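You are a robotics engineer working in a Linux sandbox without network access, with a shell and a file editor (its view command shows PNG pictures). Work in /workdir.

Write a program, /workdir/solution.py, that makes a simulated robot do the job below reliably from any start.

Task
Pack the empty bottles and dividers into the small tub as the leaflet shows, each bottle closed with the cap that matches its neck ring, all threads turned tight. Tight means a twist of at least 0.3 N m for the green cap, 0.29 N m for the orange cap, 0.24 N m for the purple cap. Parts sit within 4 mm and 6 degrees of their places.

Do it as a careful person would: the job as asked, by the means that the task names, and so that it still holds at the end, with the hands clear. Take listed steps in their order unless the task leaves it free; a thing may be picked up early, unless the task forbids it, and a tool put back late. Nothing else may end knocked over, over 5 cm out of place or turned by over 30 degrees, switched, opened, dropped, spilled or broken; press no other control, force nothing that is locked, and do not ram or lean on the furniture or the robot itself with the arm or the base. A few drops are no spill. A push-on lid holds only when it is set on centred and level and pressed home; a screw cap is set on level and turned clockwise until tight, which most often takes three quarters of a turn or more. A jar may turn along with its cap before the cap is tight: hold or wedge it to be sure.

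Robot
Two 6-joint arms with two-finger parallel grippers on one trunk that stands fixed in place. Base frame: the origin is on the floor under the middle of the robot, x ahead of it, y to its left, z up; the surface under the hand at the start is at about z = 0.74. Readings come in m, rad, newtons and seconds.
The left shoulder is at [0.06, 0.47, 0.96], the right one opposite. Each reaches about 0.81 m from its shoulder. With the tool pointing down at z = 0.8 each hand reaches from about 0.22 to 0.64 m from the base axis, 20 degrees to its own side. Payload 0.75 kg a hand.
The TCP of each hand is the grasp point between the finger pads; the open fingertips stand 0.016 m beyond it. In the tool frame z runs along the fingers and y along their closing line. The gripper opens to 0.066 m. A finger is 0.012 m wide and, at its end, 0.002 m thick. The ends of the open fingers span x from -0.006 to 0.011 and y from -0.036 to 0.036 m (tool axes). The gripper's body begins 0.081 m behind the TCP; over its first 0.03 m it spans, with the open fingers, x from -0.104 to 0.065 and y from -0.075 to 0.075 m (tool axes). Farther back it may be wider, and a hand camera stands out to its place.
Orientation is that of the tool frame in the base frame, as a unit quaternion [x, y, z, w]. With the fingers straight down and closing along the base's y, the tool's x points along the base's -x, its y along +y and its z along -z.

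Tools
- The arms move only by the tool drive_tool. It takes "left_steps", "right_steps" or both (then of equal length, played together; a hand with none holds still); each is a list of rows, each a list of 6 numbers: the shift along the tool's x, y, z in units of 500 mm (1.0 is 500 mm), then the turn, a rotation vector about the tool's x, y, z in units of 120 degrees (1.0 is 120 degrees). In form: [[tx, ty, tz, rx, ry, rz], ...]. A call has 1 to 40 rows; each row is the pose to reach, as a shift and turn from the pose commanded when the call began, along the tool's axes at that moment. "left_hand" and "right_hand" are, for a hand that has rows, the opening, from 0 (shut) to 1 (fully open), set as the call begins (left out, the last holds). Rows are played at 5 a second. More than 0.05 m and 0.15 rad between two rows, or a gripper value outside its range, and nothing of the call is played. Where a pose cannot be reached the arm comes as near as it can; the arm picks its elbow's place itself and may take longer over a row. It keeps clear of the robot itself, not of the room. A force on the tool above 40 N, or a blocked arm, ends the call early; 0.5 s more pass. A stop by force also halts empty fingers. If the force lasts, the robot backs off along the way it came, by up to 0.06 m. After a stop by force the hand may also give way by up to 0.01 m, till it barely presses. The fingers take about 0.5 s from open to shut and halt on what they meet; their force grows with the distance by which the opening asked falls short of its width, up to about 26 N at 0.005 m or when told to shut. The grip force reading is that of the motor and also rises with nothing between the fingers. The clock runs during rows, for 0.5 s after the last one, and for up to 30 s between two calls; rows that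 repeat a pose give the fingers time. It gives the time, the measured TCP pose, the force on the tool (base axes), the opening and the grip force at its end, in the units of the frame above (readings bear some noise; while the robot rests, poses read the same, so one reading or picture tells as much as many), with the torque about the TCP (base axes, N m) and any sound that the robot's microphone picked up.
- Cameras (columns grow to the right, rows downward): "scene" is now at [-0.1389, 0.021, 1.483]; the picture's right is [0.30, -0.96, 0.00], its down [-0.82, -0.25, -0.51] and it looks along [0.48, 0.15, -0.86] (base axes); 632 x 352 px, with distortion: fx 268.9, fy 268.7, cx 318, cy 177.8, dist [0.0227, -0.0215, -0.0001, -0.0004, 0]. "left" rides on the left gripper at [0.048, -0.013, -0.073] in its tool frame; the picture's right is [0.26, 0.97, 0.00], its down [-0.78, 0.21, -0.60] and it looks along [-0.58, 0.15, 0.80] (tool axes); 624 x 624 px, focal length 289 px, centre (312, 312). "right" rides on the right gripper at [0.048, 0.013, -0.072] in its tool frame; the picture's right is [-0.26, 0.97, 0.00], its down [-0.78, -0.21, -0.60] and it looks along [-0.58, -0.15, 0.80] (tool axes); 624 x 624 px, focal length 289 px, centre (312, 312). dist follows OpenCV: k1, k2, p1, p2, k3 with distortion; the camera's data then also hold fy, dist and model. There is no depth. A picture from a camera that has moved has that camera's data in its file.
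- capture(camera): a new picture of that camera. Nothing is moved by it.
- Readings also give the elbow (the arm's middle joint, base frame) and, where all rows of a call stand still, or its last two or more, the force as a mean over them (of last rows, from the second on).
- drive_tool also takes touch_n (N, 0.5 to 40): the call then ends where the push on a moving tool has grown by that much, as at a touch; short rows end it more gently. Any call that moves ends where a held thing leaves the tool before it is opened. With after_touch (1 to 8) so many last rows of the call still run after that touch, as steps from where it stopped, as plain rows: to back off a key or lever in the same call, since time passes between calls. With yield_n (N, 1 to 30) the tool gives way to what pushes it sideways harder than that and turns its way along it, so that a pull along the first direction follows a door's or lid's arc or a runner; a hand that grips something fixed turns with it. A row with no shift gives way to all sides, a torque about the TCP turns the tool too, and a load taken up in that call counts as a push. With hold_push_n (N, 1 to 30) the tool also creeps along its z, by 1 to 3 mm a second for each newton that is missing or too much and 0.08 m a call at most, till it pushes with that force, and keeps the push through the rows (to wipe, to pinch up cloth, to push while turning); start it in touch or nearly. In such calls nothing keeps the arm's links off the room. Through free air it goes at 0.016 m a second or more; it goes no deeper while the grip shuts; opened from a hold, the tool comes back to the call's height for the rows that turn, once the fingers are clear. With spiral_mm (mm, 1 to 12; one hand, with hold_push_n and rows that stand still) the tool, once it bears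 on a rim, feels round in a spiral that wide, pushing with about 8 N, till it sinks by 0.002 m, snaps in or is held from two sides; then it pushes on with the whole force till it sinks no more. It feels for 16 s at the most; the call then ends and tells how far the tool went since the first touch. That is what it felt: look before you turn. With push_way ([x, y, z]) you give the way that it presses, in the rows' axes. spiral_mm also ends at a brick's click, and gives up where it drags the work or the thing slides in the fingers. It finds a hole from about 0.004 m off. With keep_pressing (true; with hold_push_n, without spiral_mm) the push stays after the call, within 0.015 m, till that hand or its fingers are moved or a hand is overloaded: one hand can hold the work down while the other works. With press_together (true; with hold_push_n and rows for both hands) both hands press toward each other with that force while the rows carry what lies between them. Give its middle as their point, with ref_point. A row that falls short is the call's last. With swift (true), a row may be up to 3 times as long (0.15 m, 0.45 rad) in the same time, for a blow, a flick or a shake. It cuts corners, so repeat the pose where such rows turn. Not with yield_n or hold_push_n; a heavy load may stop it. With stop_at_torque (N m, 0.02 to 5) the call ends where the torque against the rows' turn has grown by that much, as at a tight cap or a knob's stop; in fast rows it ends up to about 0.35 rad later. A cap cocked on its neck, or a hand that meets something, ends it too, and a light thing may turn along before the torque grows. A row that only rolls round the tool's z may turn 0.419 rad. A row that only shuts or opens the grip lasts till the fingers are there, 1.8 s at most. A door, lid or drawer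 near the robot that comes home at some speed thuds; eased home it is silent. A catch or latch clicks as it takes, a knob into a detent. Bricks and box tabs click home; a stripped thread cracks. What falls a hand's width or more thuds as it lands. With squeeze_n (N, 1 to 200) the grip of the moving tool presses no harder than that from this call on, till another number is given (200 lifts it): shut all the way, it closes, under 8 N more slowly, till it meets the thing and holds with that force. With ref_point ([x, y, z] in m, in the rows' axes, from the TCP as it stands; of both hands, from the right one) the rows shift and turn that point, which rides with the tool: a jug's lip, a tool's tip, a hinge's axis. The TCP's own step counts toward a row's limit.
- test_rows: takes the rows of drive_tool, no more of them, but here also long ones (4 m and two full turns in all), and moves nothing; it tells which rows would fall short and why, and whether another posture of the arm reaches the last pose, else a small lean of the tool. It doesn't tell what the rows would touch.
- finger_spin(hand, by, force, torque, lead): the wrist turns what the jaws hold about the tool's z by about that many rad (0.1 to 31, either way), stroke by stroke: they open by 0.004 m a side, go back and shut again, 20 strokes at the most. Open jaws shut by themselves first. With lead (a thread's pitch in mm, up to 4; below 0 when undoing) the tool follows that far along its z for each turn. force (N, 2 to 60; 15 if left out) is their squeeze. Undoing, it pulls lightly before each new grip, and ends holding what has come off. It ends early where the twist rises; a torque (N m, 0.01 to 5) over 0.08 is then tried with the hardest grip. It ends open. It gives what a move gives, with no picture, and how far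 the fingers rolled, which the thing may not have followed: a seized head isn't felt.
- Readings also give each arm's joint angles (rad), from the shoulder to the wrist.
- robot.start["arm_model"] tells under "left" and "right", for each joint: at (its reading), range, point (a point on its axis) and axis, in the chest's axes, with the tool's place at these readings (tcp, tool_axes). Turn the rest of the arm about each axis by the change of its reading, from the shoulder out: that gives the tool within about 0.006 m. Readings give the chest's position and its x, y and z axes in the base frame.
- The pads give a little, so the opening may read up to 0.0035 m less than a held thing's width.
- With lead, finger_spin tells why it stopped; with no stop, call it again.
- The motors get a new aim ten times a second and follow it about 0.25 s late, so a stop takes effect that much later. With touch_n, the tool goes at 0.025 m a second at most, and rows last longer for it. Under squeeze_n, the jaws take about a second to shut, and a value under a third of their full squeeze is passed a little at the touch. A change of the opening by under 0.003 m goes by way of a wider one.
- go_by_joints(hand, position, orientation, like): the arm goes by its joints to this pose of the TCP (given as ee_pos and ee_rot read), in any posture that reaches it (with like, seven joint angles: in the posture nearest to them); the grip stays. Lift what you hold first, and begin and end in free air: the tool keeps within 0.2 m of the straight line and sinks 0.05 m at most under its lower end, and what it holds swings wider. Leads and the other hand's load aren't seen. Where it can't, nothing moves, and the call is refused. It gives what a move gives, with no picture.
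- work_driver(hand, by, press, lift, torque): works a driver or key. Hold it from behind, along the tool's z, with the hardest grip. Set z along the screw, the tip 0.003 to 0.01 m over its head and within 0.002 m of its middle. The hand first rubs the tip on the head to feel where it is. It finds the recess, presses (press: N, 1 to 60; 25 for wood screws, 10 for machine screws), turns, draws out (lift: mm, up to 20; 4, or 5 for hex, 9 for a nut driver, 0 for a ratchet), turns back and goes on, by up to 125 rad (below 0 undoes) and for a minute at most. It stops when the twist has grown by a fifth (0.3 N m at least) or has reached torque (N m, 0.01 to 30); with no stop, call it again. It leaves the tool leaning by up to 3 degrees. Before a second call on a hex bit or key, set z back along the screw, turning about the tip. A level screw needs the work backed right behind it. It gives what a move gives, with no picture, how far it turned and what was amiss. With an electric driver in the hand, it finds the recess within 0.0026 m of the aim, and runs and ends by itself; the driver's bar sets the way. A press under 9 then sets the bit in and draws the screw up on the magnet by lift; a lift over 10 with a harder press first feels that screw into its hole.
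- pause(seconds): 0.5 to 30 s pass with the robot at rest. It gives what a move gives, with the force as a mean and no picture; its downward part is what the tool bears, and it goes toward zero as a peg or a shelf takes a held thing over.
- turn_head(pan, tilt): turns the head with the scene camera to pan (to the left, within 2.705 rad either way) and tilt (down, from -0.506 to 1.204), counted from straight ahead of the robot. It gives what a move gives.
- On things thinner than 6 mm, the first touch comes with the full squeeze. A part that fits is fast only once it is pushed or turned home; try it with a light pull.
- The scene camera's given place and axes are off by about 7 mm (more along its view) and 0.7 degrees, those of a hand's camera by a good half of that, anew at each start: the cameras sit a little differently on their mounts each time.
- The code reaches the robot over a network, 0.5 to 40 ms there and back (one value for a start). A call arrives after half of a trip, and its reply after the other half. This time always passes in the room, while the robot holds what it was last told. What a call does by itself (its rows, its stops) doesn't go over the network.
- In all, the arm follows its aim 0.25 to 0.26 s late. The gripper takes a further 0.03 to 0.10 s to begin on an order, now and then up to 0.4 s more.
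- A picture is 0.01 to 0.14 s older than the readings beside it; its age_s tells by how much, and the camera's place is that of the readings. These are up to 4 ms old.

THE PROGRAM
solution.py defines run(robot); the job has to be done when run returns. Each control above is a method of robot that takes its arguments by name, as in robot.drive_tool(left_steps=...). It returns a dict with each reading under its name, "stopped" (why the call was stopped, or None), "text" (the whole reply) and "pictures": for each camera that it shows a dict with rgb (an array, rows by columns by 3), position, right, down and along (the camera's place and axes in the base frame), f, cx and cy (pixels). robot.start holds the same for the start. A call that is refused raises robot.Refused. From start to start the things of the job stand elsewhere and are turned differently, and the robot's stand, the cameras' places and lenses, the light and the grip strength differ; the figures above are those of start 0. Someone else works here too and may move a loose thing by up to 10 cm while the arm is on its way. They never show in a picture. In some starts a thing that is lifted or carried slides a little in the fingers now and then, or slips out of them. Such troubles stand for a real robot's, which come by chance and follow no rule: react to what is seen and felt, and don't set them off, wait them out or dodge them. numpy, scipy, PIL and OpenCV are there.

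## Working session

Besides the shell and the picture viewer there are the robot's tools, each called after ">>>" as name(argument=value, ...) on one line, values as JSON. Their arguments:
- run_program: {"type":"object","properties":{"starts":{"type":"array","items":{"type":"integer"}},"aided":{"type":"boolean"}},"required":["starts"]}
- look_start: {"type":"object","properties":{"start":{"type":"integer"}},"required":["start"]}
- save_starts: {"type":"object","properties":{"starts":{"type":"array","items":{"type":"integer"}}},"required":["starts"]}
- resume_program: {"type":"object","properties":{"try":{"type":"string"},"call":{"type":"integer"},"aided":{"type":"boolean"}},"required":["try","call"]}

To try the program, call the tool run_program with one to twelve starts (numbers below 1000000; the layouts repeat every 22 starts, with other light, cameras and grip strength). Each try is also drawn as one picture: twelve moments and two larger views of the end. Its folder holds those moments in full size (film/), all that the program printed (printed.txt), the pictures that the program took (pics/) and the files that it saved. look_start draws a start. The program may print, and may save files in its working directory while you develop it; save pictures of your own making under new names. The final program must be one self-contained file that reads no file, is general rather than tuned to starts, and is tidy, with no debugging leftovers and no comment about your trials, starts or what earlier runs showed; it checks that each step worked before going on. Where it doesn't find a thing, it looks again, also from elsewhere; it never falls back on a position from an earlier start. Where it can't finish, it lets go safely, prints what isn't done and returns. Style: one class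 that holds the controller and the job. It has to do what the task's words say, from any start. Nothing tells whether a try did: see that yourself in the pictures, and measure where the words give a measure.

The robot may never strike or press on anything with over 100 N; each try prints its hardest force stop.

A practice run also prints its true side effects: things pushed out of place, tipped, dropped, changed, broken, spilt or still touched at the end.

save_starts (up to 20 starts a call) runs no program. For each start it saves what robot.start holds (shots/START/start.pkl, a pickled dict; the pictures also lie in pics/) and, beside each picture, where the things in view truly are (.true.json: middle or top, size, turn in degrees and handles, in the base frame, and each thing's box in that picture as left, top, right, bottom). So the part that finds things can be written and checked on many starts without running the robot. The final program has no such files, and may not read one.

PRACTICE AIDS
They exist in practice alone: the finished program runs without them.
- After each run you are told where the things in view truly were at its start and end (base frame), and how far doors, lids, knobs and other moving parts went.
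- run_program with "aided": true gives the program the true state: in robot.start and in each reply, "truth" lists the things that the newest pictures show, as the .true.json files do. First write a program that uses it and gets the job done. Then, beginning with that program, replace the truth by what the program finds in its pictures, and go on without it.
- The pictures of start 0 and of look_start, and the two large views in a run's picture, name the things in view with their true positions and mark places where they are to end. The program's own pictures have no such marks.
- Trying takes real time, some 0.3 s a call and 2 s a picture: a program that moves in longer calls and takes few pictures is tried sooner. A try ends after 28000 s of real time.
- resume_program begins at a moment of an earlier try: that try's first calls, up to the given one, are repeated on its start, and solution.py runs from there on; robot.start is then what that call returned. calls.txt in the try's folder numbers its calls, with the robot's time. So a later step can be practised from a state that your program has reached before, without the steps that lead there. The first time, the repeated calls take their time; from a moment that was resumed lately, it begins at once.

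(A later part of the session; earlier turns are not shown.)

>>> resume_program(try="runs/017_start9", call=318, aided=true)

```text
start 9: the program ran to its end; ended at 659 s after 71 calls; force stops 1, the hardest at 46 N; side effects: empty peach2 is still touched; picture: runs/023_start9/film.png
truly, at the start (base frame, m): small tub middle [0.574, 0.025, 0.785], turned 9.0 degrees; long divider middle [0.373, 0.09, 0.796], turned -88.0 degrees; short divider middle [0.301, 0.087, 0.796], turned -88.0 degrees; short divider middle [0.337, 0.088, 0.796], turned -88.0 degrees; small lime bottle middle [0.507, 0.222, 0.767], turned 91.0 degrees; small lime bottle middle [0.521, -0.353, 0.767], turned 90.0 degrees; small peach bottle middle [0.592, -0.265, 0.767], turned -88.0 degrees; small peach bottle middle [0.541, 0.432, 0.767], turned -92.0 degrees; small cherry bottle middle [0.534, 0.326, 0.767], turned 91.0 degrees; small cherry bottle middle [0.557, -0.119, 0.767], turned 97.0 degrees; green cap middle [0.304, -0.26, 0.747], turned -92.0 degrees; green cap middle [0.311, 0.206, 0.747], turned -86.0 degrees; orange cap middle [0.368, 0.363, 0.747], turned -86.0 degrees; orange cap middle [0.295, -0.118, 0.747], turned -95.0 degrees; purple cap middle [0.366, -0.343, 0.747], turned -90.0 degrees; purple cap middle [0.314, 0.316, 0.747], turned -84.0 degrees
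truly, at the end (base frame, m): small tub middle [0.359, -0.169, 0.785], turned 26.0 degrees; long divider middle [0.359, -0.17, 0.792], turned -154.0 degrees; short divider middle [0.33, -0.184, 0.792], turned -64.0 degrees; short divider middle [0.389, -0.156, 0.792], turned -65.0 degrees; small lime bottle middle [0.286, -0.172, 0.838], turned -35.0 degrees; small lime bottle middle [0.314, -0.231, 0.838], turned 79.0 degrees; small peach bottle middle [0.369, -0.198, 0.838], turned 131.0 degrees; small peach bottle middle [0.35, -0.143, 0.839], turned -80.0 degrees; small cherry bottle middle [0.402, -0.113, 0.838], turned -68.0 degrees; small cherry bottle middle [0.43, -0.173, 0.838], turned 122.0 degrees; green cap middle [0.286, -0.172, 0.928], turned -94.0 degrees; green cap middle [0.311, 0.206, 0.747], turned -86.0 degrees; orange cap middle [0.373, -0.497, 0.747], turned -92.0 degrees; purple cap middle [0.366, -0.343, 0.747], turned -90.0 degrees; purple cap middle [0.314, 0.316, 0.747], turned -84.0 degrees; slotted block middle [0.337, 0.088, 0.752], turned -88.0 degrees
```

```bash
cd /workdir && cat runs/023*/out.txt | sed 's/truth  //; s/ tub \[ 0.*//; s/ t=[0-9.]*//' | grep -v shot | cut -c1-150
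```

```text
[327] take cap green width 0.0301 miss [0.0053 0.3328 0.0318 3.1836 0.8238 1.563 ]
[333] hold 0.0237 [-0.8131 -0.3906 -4.2614  9.0405  5.5282 -3.8889] 2.8657 0.0068
[337] hold err [ 3.8466 -0.9634 -1.0901]
[342] 0.0009
[342] green cap [0.286, -0.169, 0.947] yaw 0.0 tilt 1 in tub [-69.3  31.2 207. ]
[342] small lime bottle [0.287, -0.168, 0.838] yaw -25.0 tilt 1 in tub [-68.   31.7  98. ]
[343] [-0.3434 -0.3426  0.5763 -8.0005  3.1614  1.6862]
[343] green cap [0.286, -0.168, 0.932] yaw 0.0 tilt 1 in tub [-68.9  32.1 192. ]
[346] stroke 295.0733 True [ 0.2858 -0.1688  0.9428] 0.01
[352] regrip 0.0299 [ 0.285  -0.167   0.9441]
[354] !! right stopped in row 6 (right hand): the torque grew by the amount asked; the commanded pose is now the measured one
[354] stroke 451.147 False [ 0.2856 -0.167   0.9439] -0.41
[354] green cap [0.285, -0.17, 0.929] yaw -89.0 tilt 1 in tub [-66.9  31.5 189. ]
[354] small lime bottle [0.285, -0.171, 0.839] yaw -34.0 tilt 1 in tub [-67.4  30.6  99. ]
[356] tighten 0.21 0.2 -0.21 3.2436
[358] tighten 0.32 0.33 -0.34 3.9135
[360] tighten 0.42 0.43 -0.4 4.1528
[360] 0.425
[360] green cap [0.285, -0.17, 0.929] yaw -95.0 tilt 1 in tub [-66.9  31.5 189. ]
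[360] small lime bottle [0.285, -0.171, 0.839] yaw -35.0 tilt 1 in tub [-67.4  30.6  99. ]
[365] green cap [0.286, -0.172, 0.928] yaw -94.0 tilt 0 in tub [-66.9  29.3 188. ]
[365] small lime bottle [0.286, -0.172, 0.838] yaw -35.0 tilt 0 in tub [-66.9  29.3  98. ]
[375] !! right stopped in row 3 (right hand): the force on the tool passed its limit at 46 N (the readings are from after the stop); the commanded pos
[376] take cap orange width 0.0 miss [ 0.0868  0.6569 -0.2248 -0.4789 -2.5199 -5.7968]
[389] hold 0.0232 [ 1.8409  0.6735 -3.8264  6.9624 18.1386  0.1961] 2.7779 0.0071
[389] Traceback (most recent call last):
  File "solution.py", line 1016, in dev_run
    try: main(b)
         ~~~~^^^
  File "solution.py", line 1046, in main
                      ~~~~~~~~~~~~^^^^^^
  File "solution.py", line 622, in bring_over
    self.travel(plan.hand, plan.put.joints[0])
                ^^^^^^^^^
AttributeError: 'NoneType' object has no attribute 'hand'

[389] cpu 2.0397
```

```bash
cd /workdir; ls; wc -l src/*; cat build.py
```

```text
b2.py
base.py
boxfit.py
build.py
crop.py
e1.py
e10.py
e2.py
e3.py
e4.py
e5.py
e6.py
e7.py
e8.py
e9.py
kin.py
lay.py
lib.py
mont.py
pics
plan_test.py
runs
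sfm.py
sfm0.pkl
sfm9.pkl
shots
solution.py
src
start0
t
tr.py
v
  173 src/a_geometry.py
   66 src/b_things.py
    5 src/c_pictures.py
   32 src/k_class.py
  243 src/m_motion.py
   20 src/n_seeing.py
  150 src/p_handling.py
  135 src/q_tub.py
   16 src/r_dividers.py
   15 src/s_bottles.py
   85 src/t_caps.py
   78 src/z_dev.py
 1018 total
import sys,glob,re
# usage: build.py final | build.py dev [tail.py]
parts=sorted(glob.glob('/workdir/src/[a-y]_*.py')); mode=sys.argv[1]
txt=''
for p in parts:
    s=open(p).read().rstrip('\n')+'\n'
    txt+=('\n' if s.startswith('    ') else '\n\n' if txt else '')+s
if mode=='final':
    txt=''.join(l for l in txt.splitlines(True) if not l.rstrip().endswith('#dev'))
    txt=txt.replace('Refused as why:','Refused:')
    txt+='\n\n'+open('/workdir/src/z_run.py').read()
else:
    txt+='\n\n'+open('/workdir/src/z_dev.py').read()
    open('/workdir/lib.py','w').write(txt)
    if len(sys.argv)>2: txt+='\n\n'+open(sys.argv[2]).read()
if mode=='final' or len(sys.argv)>2: open('/workdir/solution.py','w').write(txt)
```

```bash
cd /workdir; cat src/a_geometry.py src/b_things.py src/c_pictures.py src/k_class.py src/m_motion.py
```

```text
"""Packs dividers and bottles into the tub in the leaflet's order, then screws the caps on tight."""
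import itertools
from types import SimpleNamespace

import cv2
import numpy as np
from scipy import ndimage, sparse
from scipy.sparse import csgraph
from scipy.spatial.transform import Rotation

norm, rad = np.linalg.norm, np.radians
X, Y, Z = np.eye(3)

# ---- The robot ----
SIDE = {'left': 1, 'right': -1}
OTHER = {'left': 'right', 'right': 'left'}
SHOULDER = {hand: np.array([0.06, 0.47 * side, 0.96]) for hand, side in SIDE.items()}
UPPER_ARM, FOREARM, WRIST_TO_TCP = np.array([0.0595, 0, 0.3]), 0.3, 0.1998
JOINT_LOW = np.array([-3.054, -1.815, 0.035, -3.054, -1.8326, -3.054])
JOINT_HIGH = np.array([3.054, 1.2217, 3.1067, 3.054, 2.199, 3.054])
REACH = 0.583  # farther from the shoulder, the wrist is too near the stretched arm
FULL_OPENING = 0.066


def turn(axis, angle):
    """Poses (4 x 4, batched like angle) that turn about axis 0, 1 or 2."""
    angle = np.asarray(angle, float)
    pose = np.tile(np.eye(4), angle.shape + (1, 1))
    i, j = (axis + 1) % 3, (axis + 2) % 3
    pose[..., i, i] = pose[..., j, j] = np.cos(angle)
    pose[..., j, i] = np.sin(angle)
    pose[..., i, j] = -np.sin(angle)
    return pose


def shift(x=0.0, y=0.0, z=0.0):
    """Poses that shift; the three parts may be arrays."""
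    step = np.stack(np.broadcast_arrays(x, y, z), -1)
    pose = np.tile(np.eye(4), step.shape[:-1] + (1, 1))
    pose[..., :3, 3] = step
    return pose


def flat(x, y, yaw, z=0.0):
    """Level poses at a place and heading."""
    return shift(x, y, z) @ turn(2, yaw)


def tool(yaw, pitch=0.0, roll=0.0):
    """Tool attitudes: straight down at pitch 0, else leaning so that the fingers point toward yaw."""
    return turn(2, yaw) @ turn(1, np.pi - np.asarray(pitch)) @ turn(2, roll)


def invert(pose):
    return np.linalg.inv(pose)


def carry(pose, points):
    """Points (n x 3) moved by one pose or by a batch of poses."""
    return points @ np.swapaxes(pose[..., :3, :3], -1, -2) + pose[..., None, :3, 3]


def twist(step):
    """The pose for a shift and a rotation vector."""
    pose = shift(*step[:3])
    pose[:3, :3] = Rotation.from_rotvec(step[3:]).as_matrix()
    return pose


def untwist(pose):
    return np.concatenate([pose[..., :3, 3], Rotation.from_matrix(pose[..., :3, :3]).as_rotvec()], -1)


def between(start, end, count):
    """Poses along the straight way from start (left out) to end."""
    step = untwist(invert(start) @ end)
    return np.array([start @ twist(step * k / count) for k in range(1, count + 1)])


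def wrap(angle, period=2 * np.pi):
    return (angle + period / 2) % period - period / 2


def heading(vector):
    return np.arctan2(vector[..., 1], vector[..., 0])


def grid(*values):
    """All combinations of the values, as one flat array for each."""
    return [axis.ravel() for axis in np.meshgrid(*values, indexing='ij')]


def links(hand, joints):
    """The poses of elbow, wrist and tool."""
    sign, q = -SIDE[hand], np.moveaxis(np.asarray(joints), -1, 0)
    elbow = shift(*SHOULDER[hand]) @ turn(2, sign * q[0]) @ turn(1, q[1]) @ shift(*UPPER_ARM) @ turn(1, q[2])
    wrist = elbow @ shift(z=FOREARM) @ turn(2, sign * q[3]) @ turn(1, q[4])
    return elbow, wrist, wrist @ turn(2, sign * q[5]) @ shift(z=WRIST_TO_TCP)


def forward(hand, joints):
    return links(hand, joints)[2]


def inverse(hand, pose):
    """Joint angles for both postures of the wrist (first axis), and the wrist's distance from the shoulder."""
    sign = -SIDE[hand]
    wrist = pose[..., :3, 3] - WRIST_TO_TCP * pose[..., :3, 2] - SHOULDER[hand]
    span, upper, kink = norm(wrist, axis=-1), norm(UPPER_ARM), np.arctan2(UPPER_ARM[0], UPPER_ARM[2])
    bend = np.arccos(np.clip((span ** 2 - upper ** 2 - FOREARM ** 2) / (2 * upper * FOREARM), -1, 1))
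    waist = heading(wrist)
    shoulder = (np.arctan2(norm(wrist[..., :2], axis=-1), wrist[..., 2]) - kink
                - np.arctan2(FOREARM * np.sin(bend), upper + FOREARM * np.cos(bend)))
    rest = turn(1, -shoulder - bend - kink) @ turn(2, -waist) @ pose
    return np.array([np.stack([sign * waist, shoulder, bend + kink,
                               sign * np.arctan2(flip * rest[..., 1, 2], flip * rest[..., 0, 2]),
                               flip * np.arccos(np.clip(rest[..., 2, 2], -1, 1)),
                               sign * np.arctan2(flip * rest[..., 2, 1], -flip * rest[..., 2, 0])], -1)
                     for flip in (1, -1)]), span


def nearest_joints(hand, pose, like):
    options = inverse(hand, pose)[0]
    options = np.where(abs(options - like) > np.pi, like + wrap(options - like), options)
    return options[abs(options - like).sum(1).argmin()]


def lag(hand, joints, way):
    """How far the soft joints rest from their command after moving each its way (-1, 0 or 1)."""
    elbow, wrist, tip = links(hand, joints)
    out = turn(2, -SIDE[hand] * joints[0])[:3, 0]
    load = out @ (8.2 * elbow[:3, 3] + 11.4 * wrist[:3, 3] - 19.6 * SHOULDER[hand] + 0.7 * tip[:3, 2])
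    droop = 0.7 * np.cross(tip[:3, 2], -Z)
    sag = [0, 3 + 3.1 * load, 6.5, -15 * SIDE[hand] * droop @ elbow[:3, 2], 8 * droop @ wrist[:3, 1], 0]
    friction = [3, 8 + 1.75 * abs(load), 7.5, 3, 5, 3]
    return 0.001 * (np.array(sag) - way * np.array(friction))


def hand_balls(opening):
    """Balls (x, y, z, radius, in the tool frame) that outline the gripper."""
    depth = np.linspace(0.015, -0.069, 9)
    known = [-0.07, -0.055, -0.04, -0.02, 0.0, 0.015]
    back, front, inner, outer = (np.interp(depth, known, values) / 1000 for values in (
        [-19, -27, -23, -14, -6, -2], [19, 28, 22, 14, 11, 7], [9, 8, 6, 4, 1, 0], [28, 29, 27, 19, 10, 2]))
    fingers = [np.c_[x, side * (opening / 2 + y), depth, 0 * depth] for side in (1, -1)
               for x, y in ((back, inner), (front, inner), (back, outer), (front, outer), ((back + front) / 2, outer))]
    rail = [[0, y, -0.09, 0.015] for y in np.linspace(-0.063, 0.063, 7)]
    cameras = [[x, y, z, size] for y in (-0.012, 0.012)
               for x, z, size in ((0.048, -0.081, 0.013), (-0.085, -0.11, 0.022), (-0.055, -0.115, 0.022))]
    wrist = [[0, 0, z, 0.036] for z in (-0.115, -0.155, -0.2)]
    return np.vstack(fingers + [rail, cameras, wrist])


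def block(pose, half, radius=0.0):
    """A solid: a box with its upright edges grown by radius (a cylinder, where it has no width)."""
    return invert(pose), np.array(half, float), radius


def rod(start, end, radius):
    along = (end - start) / norm(end - start)
    pose = shift(*(start + end) / 2) @ turn(2, heading(along)) @ turn(1, np.arccos(np.clip(along[2], -1, 1)))
    return block(pose, [0, 0, norm(end - start) / 2], radius)


def gap(points, solids):
    """The distance from each point to the nearest solid, below zero inside of one."""
    least = np.full(points.shape[:-1], np.inf)
    for to_local, half, radius in solids:
        x, y, z = np.moveaxis(abs(points @ to_local[:3, :3].T + to_local[:3, 3]) - half, -1, 0)
        side = np.hypot(np.maximum(x, 0), np.maximum(y, 0)) + np.minimum(np.maximum(x, y), 0) - radius
        outside = np.hypot(np.maximum(side, 0), np.maximum(z, 0))
        least = np.minimum(least, outside + np.minimum(np.maximum(side, z), 0))
    return least
# ---- The things ----
TABLE = 0.74
RIM, FLOOR = 0.09, 0.004  # heights on the tub
TUB_HALF = np.array([0.103, 0.0705])
WALL = np.array([0.0975, 0.065])  # middle of the tub's walls
CELL = np.array([0.0652, 0.0326])
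RIB = 0.0326
DIVIDER_LENGTH, DIVIDER_HEIGHT = {'long': 0.189, 'short': 0.124}, 0.096
RACK_PITCH, RACK_FLOOR = 0.0355, 0.008
BOTTLE_HALF, BOTTLE_RADIUS = 0.094, 0.027  # a bottle's x runs from its middle to its neck
CAP_RADIUS, CAP_HEIGHT = 0.0155, 0.015
COLUMNS = ('green', 'orange', 'purple')  # the leaflet's order, from one end of the tub to the other
TIGHT = {'green': 0.30, 'orange': 0.29, 'purple': 0.24}
UPRIGHT = turn(1, -np.pi / 2)


def solids_of(thing):
    pose = thing.pose
    if thing.kind == 'tub':
        return [block(pose @ shift(*(side * (WALL + 0.002) * axis), RIM / 2), [*np.where(axis, 0.004, TUB_HALF), RIM / 2])
                for side in (1, -1) for axis in np.eye(2)]
    if thing.kind == 'divider':
        return [block(pose, [DIVIDER_LENGTH[thing.sort] / 2, 0.003, DIVIDER_HEIGHT / 2])]
    if thing.kind == 'rack':
        return [block(pose @ shift(z=0.012), [0.036, 0.052, 0.012])]
    if thing.kind == 'cap':
        return [block(pose, [0, 0, CAP_HEIGHT / 2], CAP_RADIUS)]
    return [rod(*carry(pose, np.outer(ends, X)), radius)
            for ends, radius in (((-0.094, 0.045), 0.028), ((0.045, 0.06), 0.023), ((0.06, 0.094), 0.015))]


def balls_of(thing):
    """Balls (x, y, z, radius, in its own frame) that outline a thing."""
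    if thing.kind == 'divider':
        half = DIVIDER_LENGTH[thing.sort] / 2
        return np.array([[x, 0, z, 0.003] for x in np.linspace(-half, half, 11) for z in (-0.045, 0, 0.045)])
    if thing.kind == 'rack':
        return np.array([[x, y, 0.012, 0.012] for x in np.linspace(-0.026, 0.026, 4) for y in np.linspace(-0.042, 0.042, 5)])
    if thing.kind == 'cap':
        return np.array([[0.009 * np.cos(a), 0.009 * np.sin(a), 0, 0.007] for a in np.arange(6) * np.pi / 3])
    return np.array([[x, 0, 0, 0.028] for x in np.linspace(-0.068, 0.035, 6)] + [[0.06, 0, 0, 0.018], [0.08, 0, 0, 0.015]])


def placed_balls(thing, pose):
    balls = balls_of(thing)
    return np.c_[carry(pose, balls[:, :3]), balls[:, 3]]


def tub_room(places, balls):
    """For places of the tub (x, y, yaw), the room to the nearest of the balls, seen from above."""
    room, cos, sin = np.full(places.shape[:-1], 1.0), np.cos(places[..., 2]), np.sin(places[..., 2])
    for x, y, _, radius in balls:
        dx, dy = x - places[..., 0], y - places[..., 1]
        a, b = abs(cos * dx + sin * dy) - TUB_HALF[0] - 0.004, abs(cos * dy - sin * dx) - TUB_HALF[1]
        room = np.minimum(room, np.hypot(np.maximum(a, 0), np.maximum(b, 0)) + np.minimum(np.maximum(a, b), 0) - radius)
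    return room


def place_of(pose):
    """x, y and yaw of a level pose."""
    return np.array([pose[0, 3], pose[1, 3], heading(pose[:3, 0])])


def above(poses, *heights):
    """Paths (n x steps) that pass each of the poses at these heights over it."""
    return shift(z=np.array(heights)) @ poses[:, None]
# ---- Pictures ----
def camera_pose(picture):
    pose = shift(*picture['position'])
    pose[:3, :3] = Rotation.from_matrix(np.array([picture[key] for key in ('right', 'down', 'along')]).T).as_matrix()
    return pose
class Packer:
    """The controller of both arms, what is known of the table, and the job."""

    def __init__(self, robot):
        self.robot, self.state = robot, robot.start
        self.random = np.random.default_rng(0)
        self.arm = {hand: SimpleNamespace(offset=np.zeros(6), mount=np.eye(4), load=None, held=None) for hand in SIDE}
        for hand in SIDE:
            self.forget_command(hand)
            self.arm[hand].lens = invert(self.read_pose(hand)) @ camera_pose(robot.start['pictures'][hand])
        self.things, self.tub, self.rack = [], None, None
        self.edge, self.back = 0.3, 0.7  # x of the table's near edge and of the leaflet's foot
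        self.capper = self.holder = self.station = None
        self.forward = 1  # the end of the tub that takes the first colour

    def all(self, kind, **wanted):
        return [thing for thing in self.things
                if thing.kind == kind and all(getattr(thing, key) == value for key, value in wanted.items())]

    def solids(self, *skip):
        """The table, the leaflet with all behind it, and the things that no hand holds."""
        fixed = [block(shift(z=TABLE - 0.5), [2, 2, 0.5]),
                 block(shift(self.back, 0, TABLE) @ turn(1, 0.2) @ shift(0.5, 0, 0.15), [0.5, 2, 0.25])]
        return fixed + [solid for thing in self.things for solid in solids_of(thing)
                        if thing.place != 'hand' and not any(thing is other for other in skip)]

    def set_tub(self, pose):
        """Notes where the tub is; what sits in it goes along."""
        for thing in self.things:
            if thing.place == 'tub':
                thing.pose = pose @ invert(self.tub.pose) @ thing.pose
        self.tub.pose = pose
    # ---- Moving the arms ----

    def read_joints(self, hand):
        return np.delete(self.state[hand + '_joint angles'], 2)

    def joints(self, hand):
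        return self.read_joints(hand) + self.arm[hand].offset

    def read_pose(self, hand):
        pose = shift(*self.state[hand + '_ee_pos'])
        pose[:3, :3] = Rotation.from_quat(self.state[hand + '_ee_rot']).as_matrix()
        return pose

    def correction(self, hand, read_joints):
        """What turns a pose as the motors read it into the true one."""
        return forward(hand, read_joints + self.arm[hand].offset) @ invert(forward(hand, read_joints))

    def pose(self, hand):
        return self.correction(hand, self.read_joints(hand)) @ self.read_pose(hand)

    def goal(self, hand):
        return forward(hand, self.arm[hand].aim)

    def width(self, hand):
        return self.state[hand + '_gripper_width']

    def forget_command(self, hand):
        """After a stop the robot goes on from the measured pose."""
        arm = self.arm[hand]
        arm.command, arm.aim, arm.way, arm.extra = self.read_pose(hand), self.joints(hand), np.zeros(6), np.zeros(6)

    def play(self, hand, poses, opening=None, **options):
        """Sends commanded poses as rows; tells whether they all ran."""
        arm, rows = self.arm[hand], []
        for start, end in zip([arm.command] + list(poses), poses):
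            step = untwist(invert(start) @ end)
            rolls_only = norm(step[3:5]) < 1e-6 and norm(step[:2]) < 1e-6
            rows += list(between(start, end, int(max(norm(step[:3]) / 0.048, norm(step[3:]) / (0.41 if rolls_only else 0.145))) + 1))
        if opening is not None:
            options[hand + '_hand'] = float(np.clip(opening / FULL_OPENING, 0, 1))
        while rows:
            turned = norm(untwist(invert(arm.command) @ np.array(rows[:40]))[:, 3:], axis=1)
            count = int(np.argmax(np.r_[turned, np.pi] > 2.0))
            steps = untwist(invert(arm.command) @ np.array(rows[:count])) / np.repeat([0.5, rad(120)], 3)
            self.state = self.robot.drive_tool(**{hand + '_steps': steps.tolist()}, **options)
            arm.command, rows = rows[count - 1], rows[count:]
            self.trace(hand)  #dev
            if self.state['stopped'] or 'out of reach' in self.state['text']:
                self.forget_command(hand)
                return False
        return True

    def command_for(self, hand, lead=1):
        """The command that brings the arm to its aim; without the lead for friction, the one that keeps it there."""
        arm = self.arm[hand]
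        return forward(hand, arm.aim - arm.offset - lag(hand, arm.aim, lead * arm.way) + lead * arm.extra)

    def follow(self, hand, path, rest=(1, 0), **options):
        """Follows true joint angles row by row, leading each joint by its friction; rest lists the leads at the end."""
        arm, poses = self.arm[hand], []
        arm.aim, arm.way, arm.extra = self.joints(hand), np.zeros(6), np.zeros(6)
        arm.aim += self.wrist_slack(arm.aim, path[0])
        last = arm.aim
        for joints in path:
            moves = abs(joints - last) > 0.0015
            arm.way, last = np.where(moves, np.sign(joints - last), arm.way), np.where(moves, joints, last)
            if not poses:
                poses.append(self.command_for(hand))
            arm.aim = joints
            poses.append(self.command_for(hand))
        return self.play(hand, poses + [self.command_for(hand, lead) for lead in rest], **options)

    @staticmethod
    def wrist_slack(joints, other):
        """The part of the difference that a nearly straight wrist can take up without turning the tool."""
        idle = np.array([0, 0, 0, 1, 0, -1.0])
        return idle * np.clip(idle @ (other - joints) / 2, -0.05, 0.05) * (abs(joints[4]) < 0.3)

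    def glide(self, hand, goal, step=0.02, angle=0.1, **options):
        """Moves the tool along a straight line."""
        start, path = self.pose(hand), [self.joints(hand)]
        way = untwist(invert(start) @ goal)
        for pose in between(start, goal, int(max(norm(way[:3]) / step, norm(way[3:]) / angle)) + 1):
            path.append(nearest_joints(hand, pose, path[-1]))
        return self.follow(hand, path[1:], **options)

    def miss(self, hand, goal=None, focus=(0, 0, 0)):
        """Shift (of the focus, a point in the tool frame) and turn that are left to the goal."""
        goal, pose = self.goal(hand) if goal is None else goal, self.pose(hand)
        return np.r_[(goal - pose)[:3] @ np.r_[focus, 1], untwist(goal @ invert(pose))[3:]]

    def settle(self, hand, tolerance=0.0012, focus=(0, 0, 0), tries=4):
        """Nudges the joints that friction has left off their aim."""
        arm, weight = self.arm[hand], np.array([1, 1, 0.6, 0.08, 0.08, 0.08])
        for _ in range(tries):
            error = self.miss(hand, focus=focus) * weight
            if norm(error) < tolerance or norm(error) > 0.03:
                break
            effect = np.array([self.miss(hand, forward(hand, arm.aim + step), focus) * weight - error
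                               for step in 0.001 * np.eye(6)]).T / 0.001
            change = np.linalg.solve(effect.T @ effect + 0.02 ** 2 * np.eye(6), effect.T @ error)
            matter = abs(change) * norm(effect, axis=0)
            chosen = matter > min(tolerance / 2, 0.9 * matter.max())
            onward = np.sign(change) == arm.way
            arm.extra = np.where(chosen, np.where(onward, arm.extra + change, -0.3 * change), arm.extra)
            arm.way = np.where(chosen, np.sign(change), arm.way)
            self.play(hand, [self.command_for(hand, lead) for lead in (1, 1, 1, 0)])
        return norm(self.miss(hand, focus=focus) * weight)

    def grip(self, hand, opening, **options):
        """Sets the opening and gives the fingers time; returns the width that they come to."""
        self.play(hand, [self.arm[hand].command] * 4, opening, **options)
        return self.width(hand)

    def swing(self, hand, goal, **options):
        """Moves all joints evenly; a way through the straight wrist is left to go_by_joints."""
        start = self.joints(hand)
        if min(abs(start[4]), abs(goal[4])) > 0.2 and start[4] * goal[4] > 0:
            poses = forward(hand, np.linspace(start, goal, 9))
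            steps = untwist(invert(poses[:-1]) @ poses[1:])
            count = int(8 * max(norm(steps[:, :3], axis=1).max() / 0.04, norm(steps[:, 3:], axis=1).max() / 0.14)) + 1
            return self.follow(hand, np.linspace(start, goal, count + 1)[1:], **options)
        if options.get('opening') is not None:
            self.grip(hand, options['opening'])
        return all(self.jump(hand, joints) for joints in np.linspace(start, goal, int(abs(goal - start).max() / 0.9) + 2)[1:])

    def jump(self, hand, goal):
        """Goes by the joints; this also pins down the pose that the robot takes as commanded."""
        arm, start = self.arm[hand], self.joints(hand)
        arm.aim, arm.way, arm.extra = goal, np.sign(goal - start) * (abs(goal - start) > 0.02), np.zeros(6)
        command = self.command_for(hand)
        try:
            self.state = self.robot.go_by_joints(
                hand=hand, position=command[:3, 3].tolist(), like=np.insert(goal - arm.offset, 2, 0).tolist(),
                orientation=Rotation.from_matrix(command[:3, :3]).as_quat().tolist())
        except self.robot.Refused as why:
            self.note('refused', why)  #dev
            return self.follow(hand, np.linspace(start, goal, 13)[1:])
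        arm.command = command
        self.trace(hand, 'joints')  #dev
        if self.state['stopped']:
            self.forget_command(hand)
        return not self.state['stopped']

    # ---- Planning motions ----

    def arm_solids(self, hand, joints=None):
        elbow, wrist, tip = links(hand, self.joints(hand) if joints is None else joints)
        return [rod(SHOULDER[hand], elbow[:3, 3], 0.04), rod(elbow[:3, 3], wrist[:3, 3], 0.04),
                block(tip @ shift(z=-0.16), [0, 0, 0.07], 0.04), block(tip @ shift(z=-0.09), [0.03, 0.076, 0.016]),
                block(tip @ shift(-0.022, 0, -0.105), [0.082, 0.025, 0.033]),
                block(tip @ shift(z=-0.055), [0.028, self.width(hand) / 2 + 0.029, 0.02]),
                block(tip @ shift(z=-0.01), [0.016, self.width(hand) / 2 + 0.02, 0.026])]

    def clearance(self, hand, joints, opening, solids, load=None):
        """How near hand, forearm and load come to the solids and to the robot's stand, for each posture."""
        elbow, wrist, tip = links(hand, joints)
        balls = hand_balls(opening) if load is None else np.vstack([hand_balls(opening), load])
        forearm = carry(elbow, np.outer([0.05, 0.12, 0.19, 0.25], Z))
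        points = np.concatenate([carry(tip, balls[:, :3]), forearm], -2)
        stand = [block(shift(*SHOULDER[hand] - 0.1 * Z), [0, 0, 0.17], 0.11), block(shift(z=0.4), [0.186, 1, 0.44])]
        return (gap(points, solids + stand) - np.r_[balls[:, 3], [0.036] * 4]).min(-1)

    @staticmethod
    def strain(hand, paths):
        """Joints and cost (infinite where out of range) of tool paths (n x steps), for both wrist postures."""
        joints, span = inverse(hand, paths)
        room = np.minimum(joints - JOINT_LOW, JOINT_HIGH - joints).min(-1)
        cost = ((np.maximum(span - 0.545, 0) / 0.02) ** 2 + (np.maximum(0.3 - room, 0) / 0.15) ** 2
                + (np.maximum(0.45 - abs(joints[..., 4]), 0) / 0.15) ** 2)
        cost = np.where((span > REACH) | (room < 0.1) | (abs(joints[..., 4]) < 0.12), np.inf, cost).max(-1)
        if paths.shape[1] > 1:
            cost[abs(np.diff(joints, axis=-2)).max((-1, -2)) > 1.3] = np.inf
        return joints, cost

    def choose(self, hand, paths, cost, opening, solids, load=None, margin=0.002, comfort=0.02, like=None):
        """The best of the tool paths that is in reach and clear, or None."""
        like = self.joints(hand) if like is None else like
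        joints, strain = self.strain(hand, paths)
        total = (strain + cost + 0.15 * abs(joints[:, :, 0] - like).sum(-1)).ravel()
        joints, order, best = joints.reshape((-1,) + joints.shape[2:]), np.argsort(total), None
        order = order[np.isfinite(total[order])]
        for batch in np.split(order, range(40, len(order), 40)):
            if not len(batch) or best and total[batch[0]] > best.cost:
                break
            room = self.clearance(hand, joints[batch], opening, solids, load).min(-1)
            rating = np.where(room < margin, np.inf, total[batch] + 6 * np.maximum(1 - room / comfort, 0) ** 2)
            k = rating.argmin()
            if rating[k] < (best.cost if best else np.inf):
                index = batch[k] % len(paths)
                best = SimpleNamespace(hand=hand, index=index, path=paths[index], joints=joints[batch[k]],
                                       cost=rating[k], room=room[k])
        return best

    def route(self, hand, goal, opening, solids):
        """Waypoints in joint space that keep clear on the way to the goal."""
        start, load = self.joints(hand), self.arm[hand].load

        def rate(route):
            way = np.vstack([np.linspace(a, b, int(abs(b - a).max() / 0.07) + 2) for a, b in zip(route, route[1:])])
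            room = self.clearance(hand, way, opening, solids, load)
            tips = forward(hand, way)[:, :3, 3]
            wanted = np.minimum.reduce([np.full(len(way), 0.03)] + [
                room[end] - 0.002 + 0.2 * norm(tips - tips[end], axis=1) for end in (0, -1)])
            return min((room - wanted).min(), (REACH + 0.012 - inverse(hand, forward(hand, way))[1]).min())

        def raised(joints, angle):
            return np.clip(joints - angle * np.array([0, 1, -0.5, 0, 0, 0]), JOINT_LOW + 0.1, JOINT_HIGH - 0.1)

        routes = [[start, goal]]
        for angle in (0.2, 0.4, 0.7):
            up, over = raised(start, angle), raised(goal, angle)
            routes += [[start, (up + over) / 2, goal], [start, over, goal], [start, up, goal], [start, up, over, goal]]
        for _ in range(60):
            angles = self.random.uniform(0.1, 0.8, 3)
            middle = raised((start + goal) / 2 + self.random.normal(0, 0.35, 6), angles[2])
            routes.append([start, raised(start, angles[0] / 2), middle, raised(goal, angles[1] / 2), goal])
        best, best_rating = None, -np.inf
        for route in routes:
            rating = rate(route)
            if rating > best_rating:
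                best, best_rating = route, rating
            if rating >= 0:
                break
        self.note('route', len(best), round(best_rating, 4)) if best_rating < 0 else 0  #dev
        if best_rating < -0.022:
            raise RuntimeError('there is no clear way for the %s arm' % hand)
        return best[1:]

    def travel(self, hand, goal, opening=None):
        """Goes through free air to these joint angles."""
        for _ in range(3):
            solids = self.solids() + self.arm_solids(OTHER[hand])
            route = self.route(hand, goal, max(self.width(hand), opening or 0), solids)
            if all(self.swing(hand, joints, opening=opening, rest=(1, 0) * (joints is route[-1])) for joints in route):
                if norm(self.miss(hand, forward(hand, goal))[:3]) < 0.02:
                    return
        raise RuntimeError('the %s arm did not get where it should' % hand)

    def park(self, hand):
        pose = shift(0.27, 0.5 * SIDE[hand], 1.04) @ tool(0.35 * SIDE[hand], 0.1)
        if norm(self.miss(hand, pose)[:3]) > 0.03:
            self.travel(hand, inverse(hand, pose)[0][0])
```

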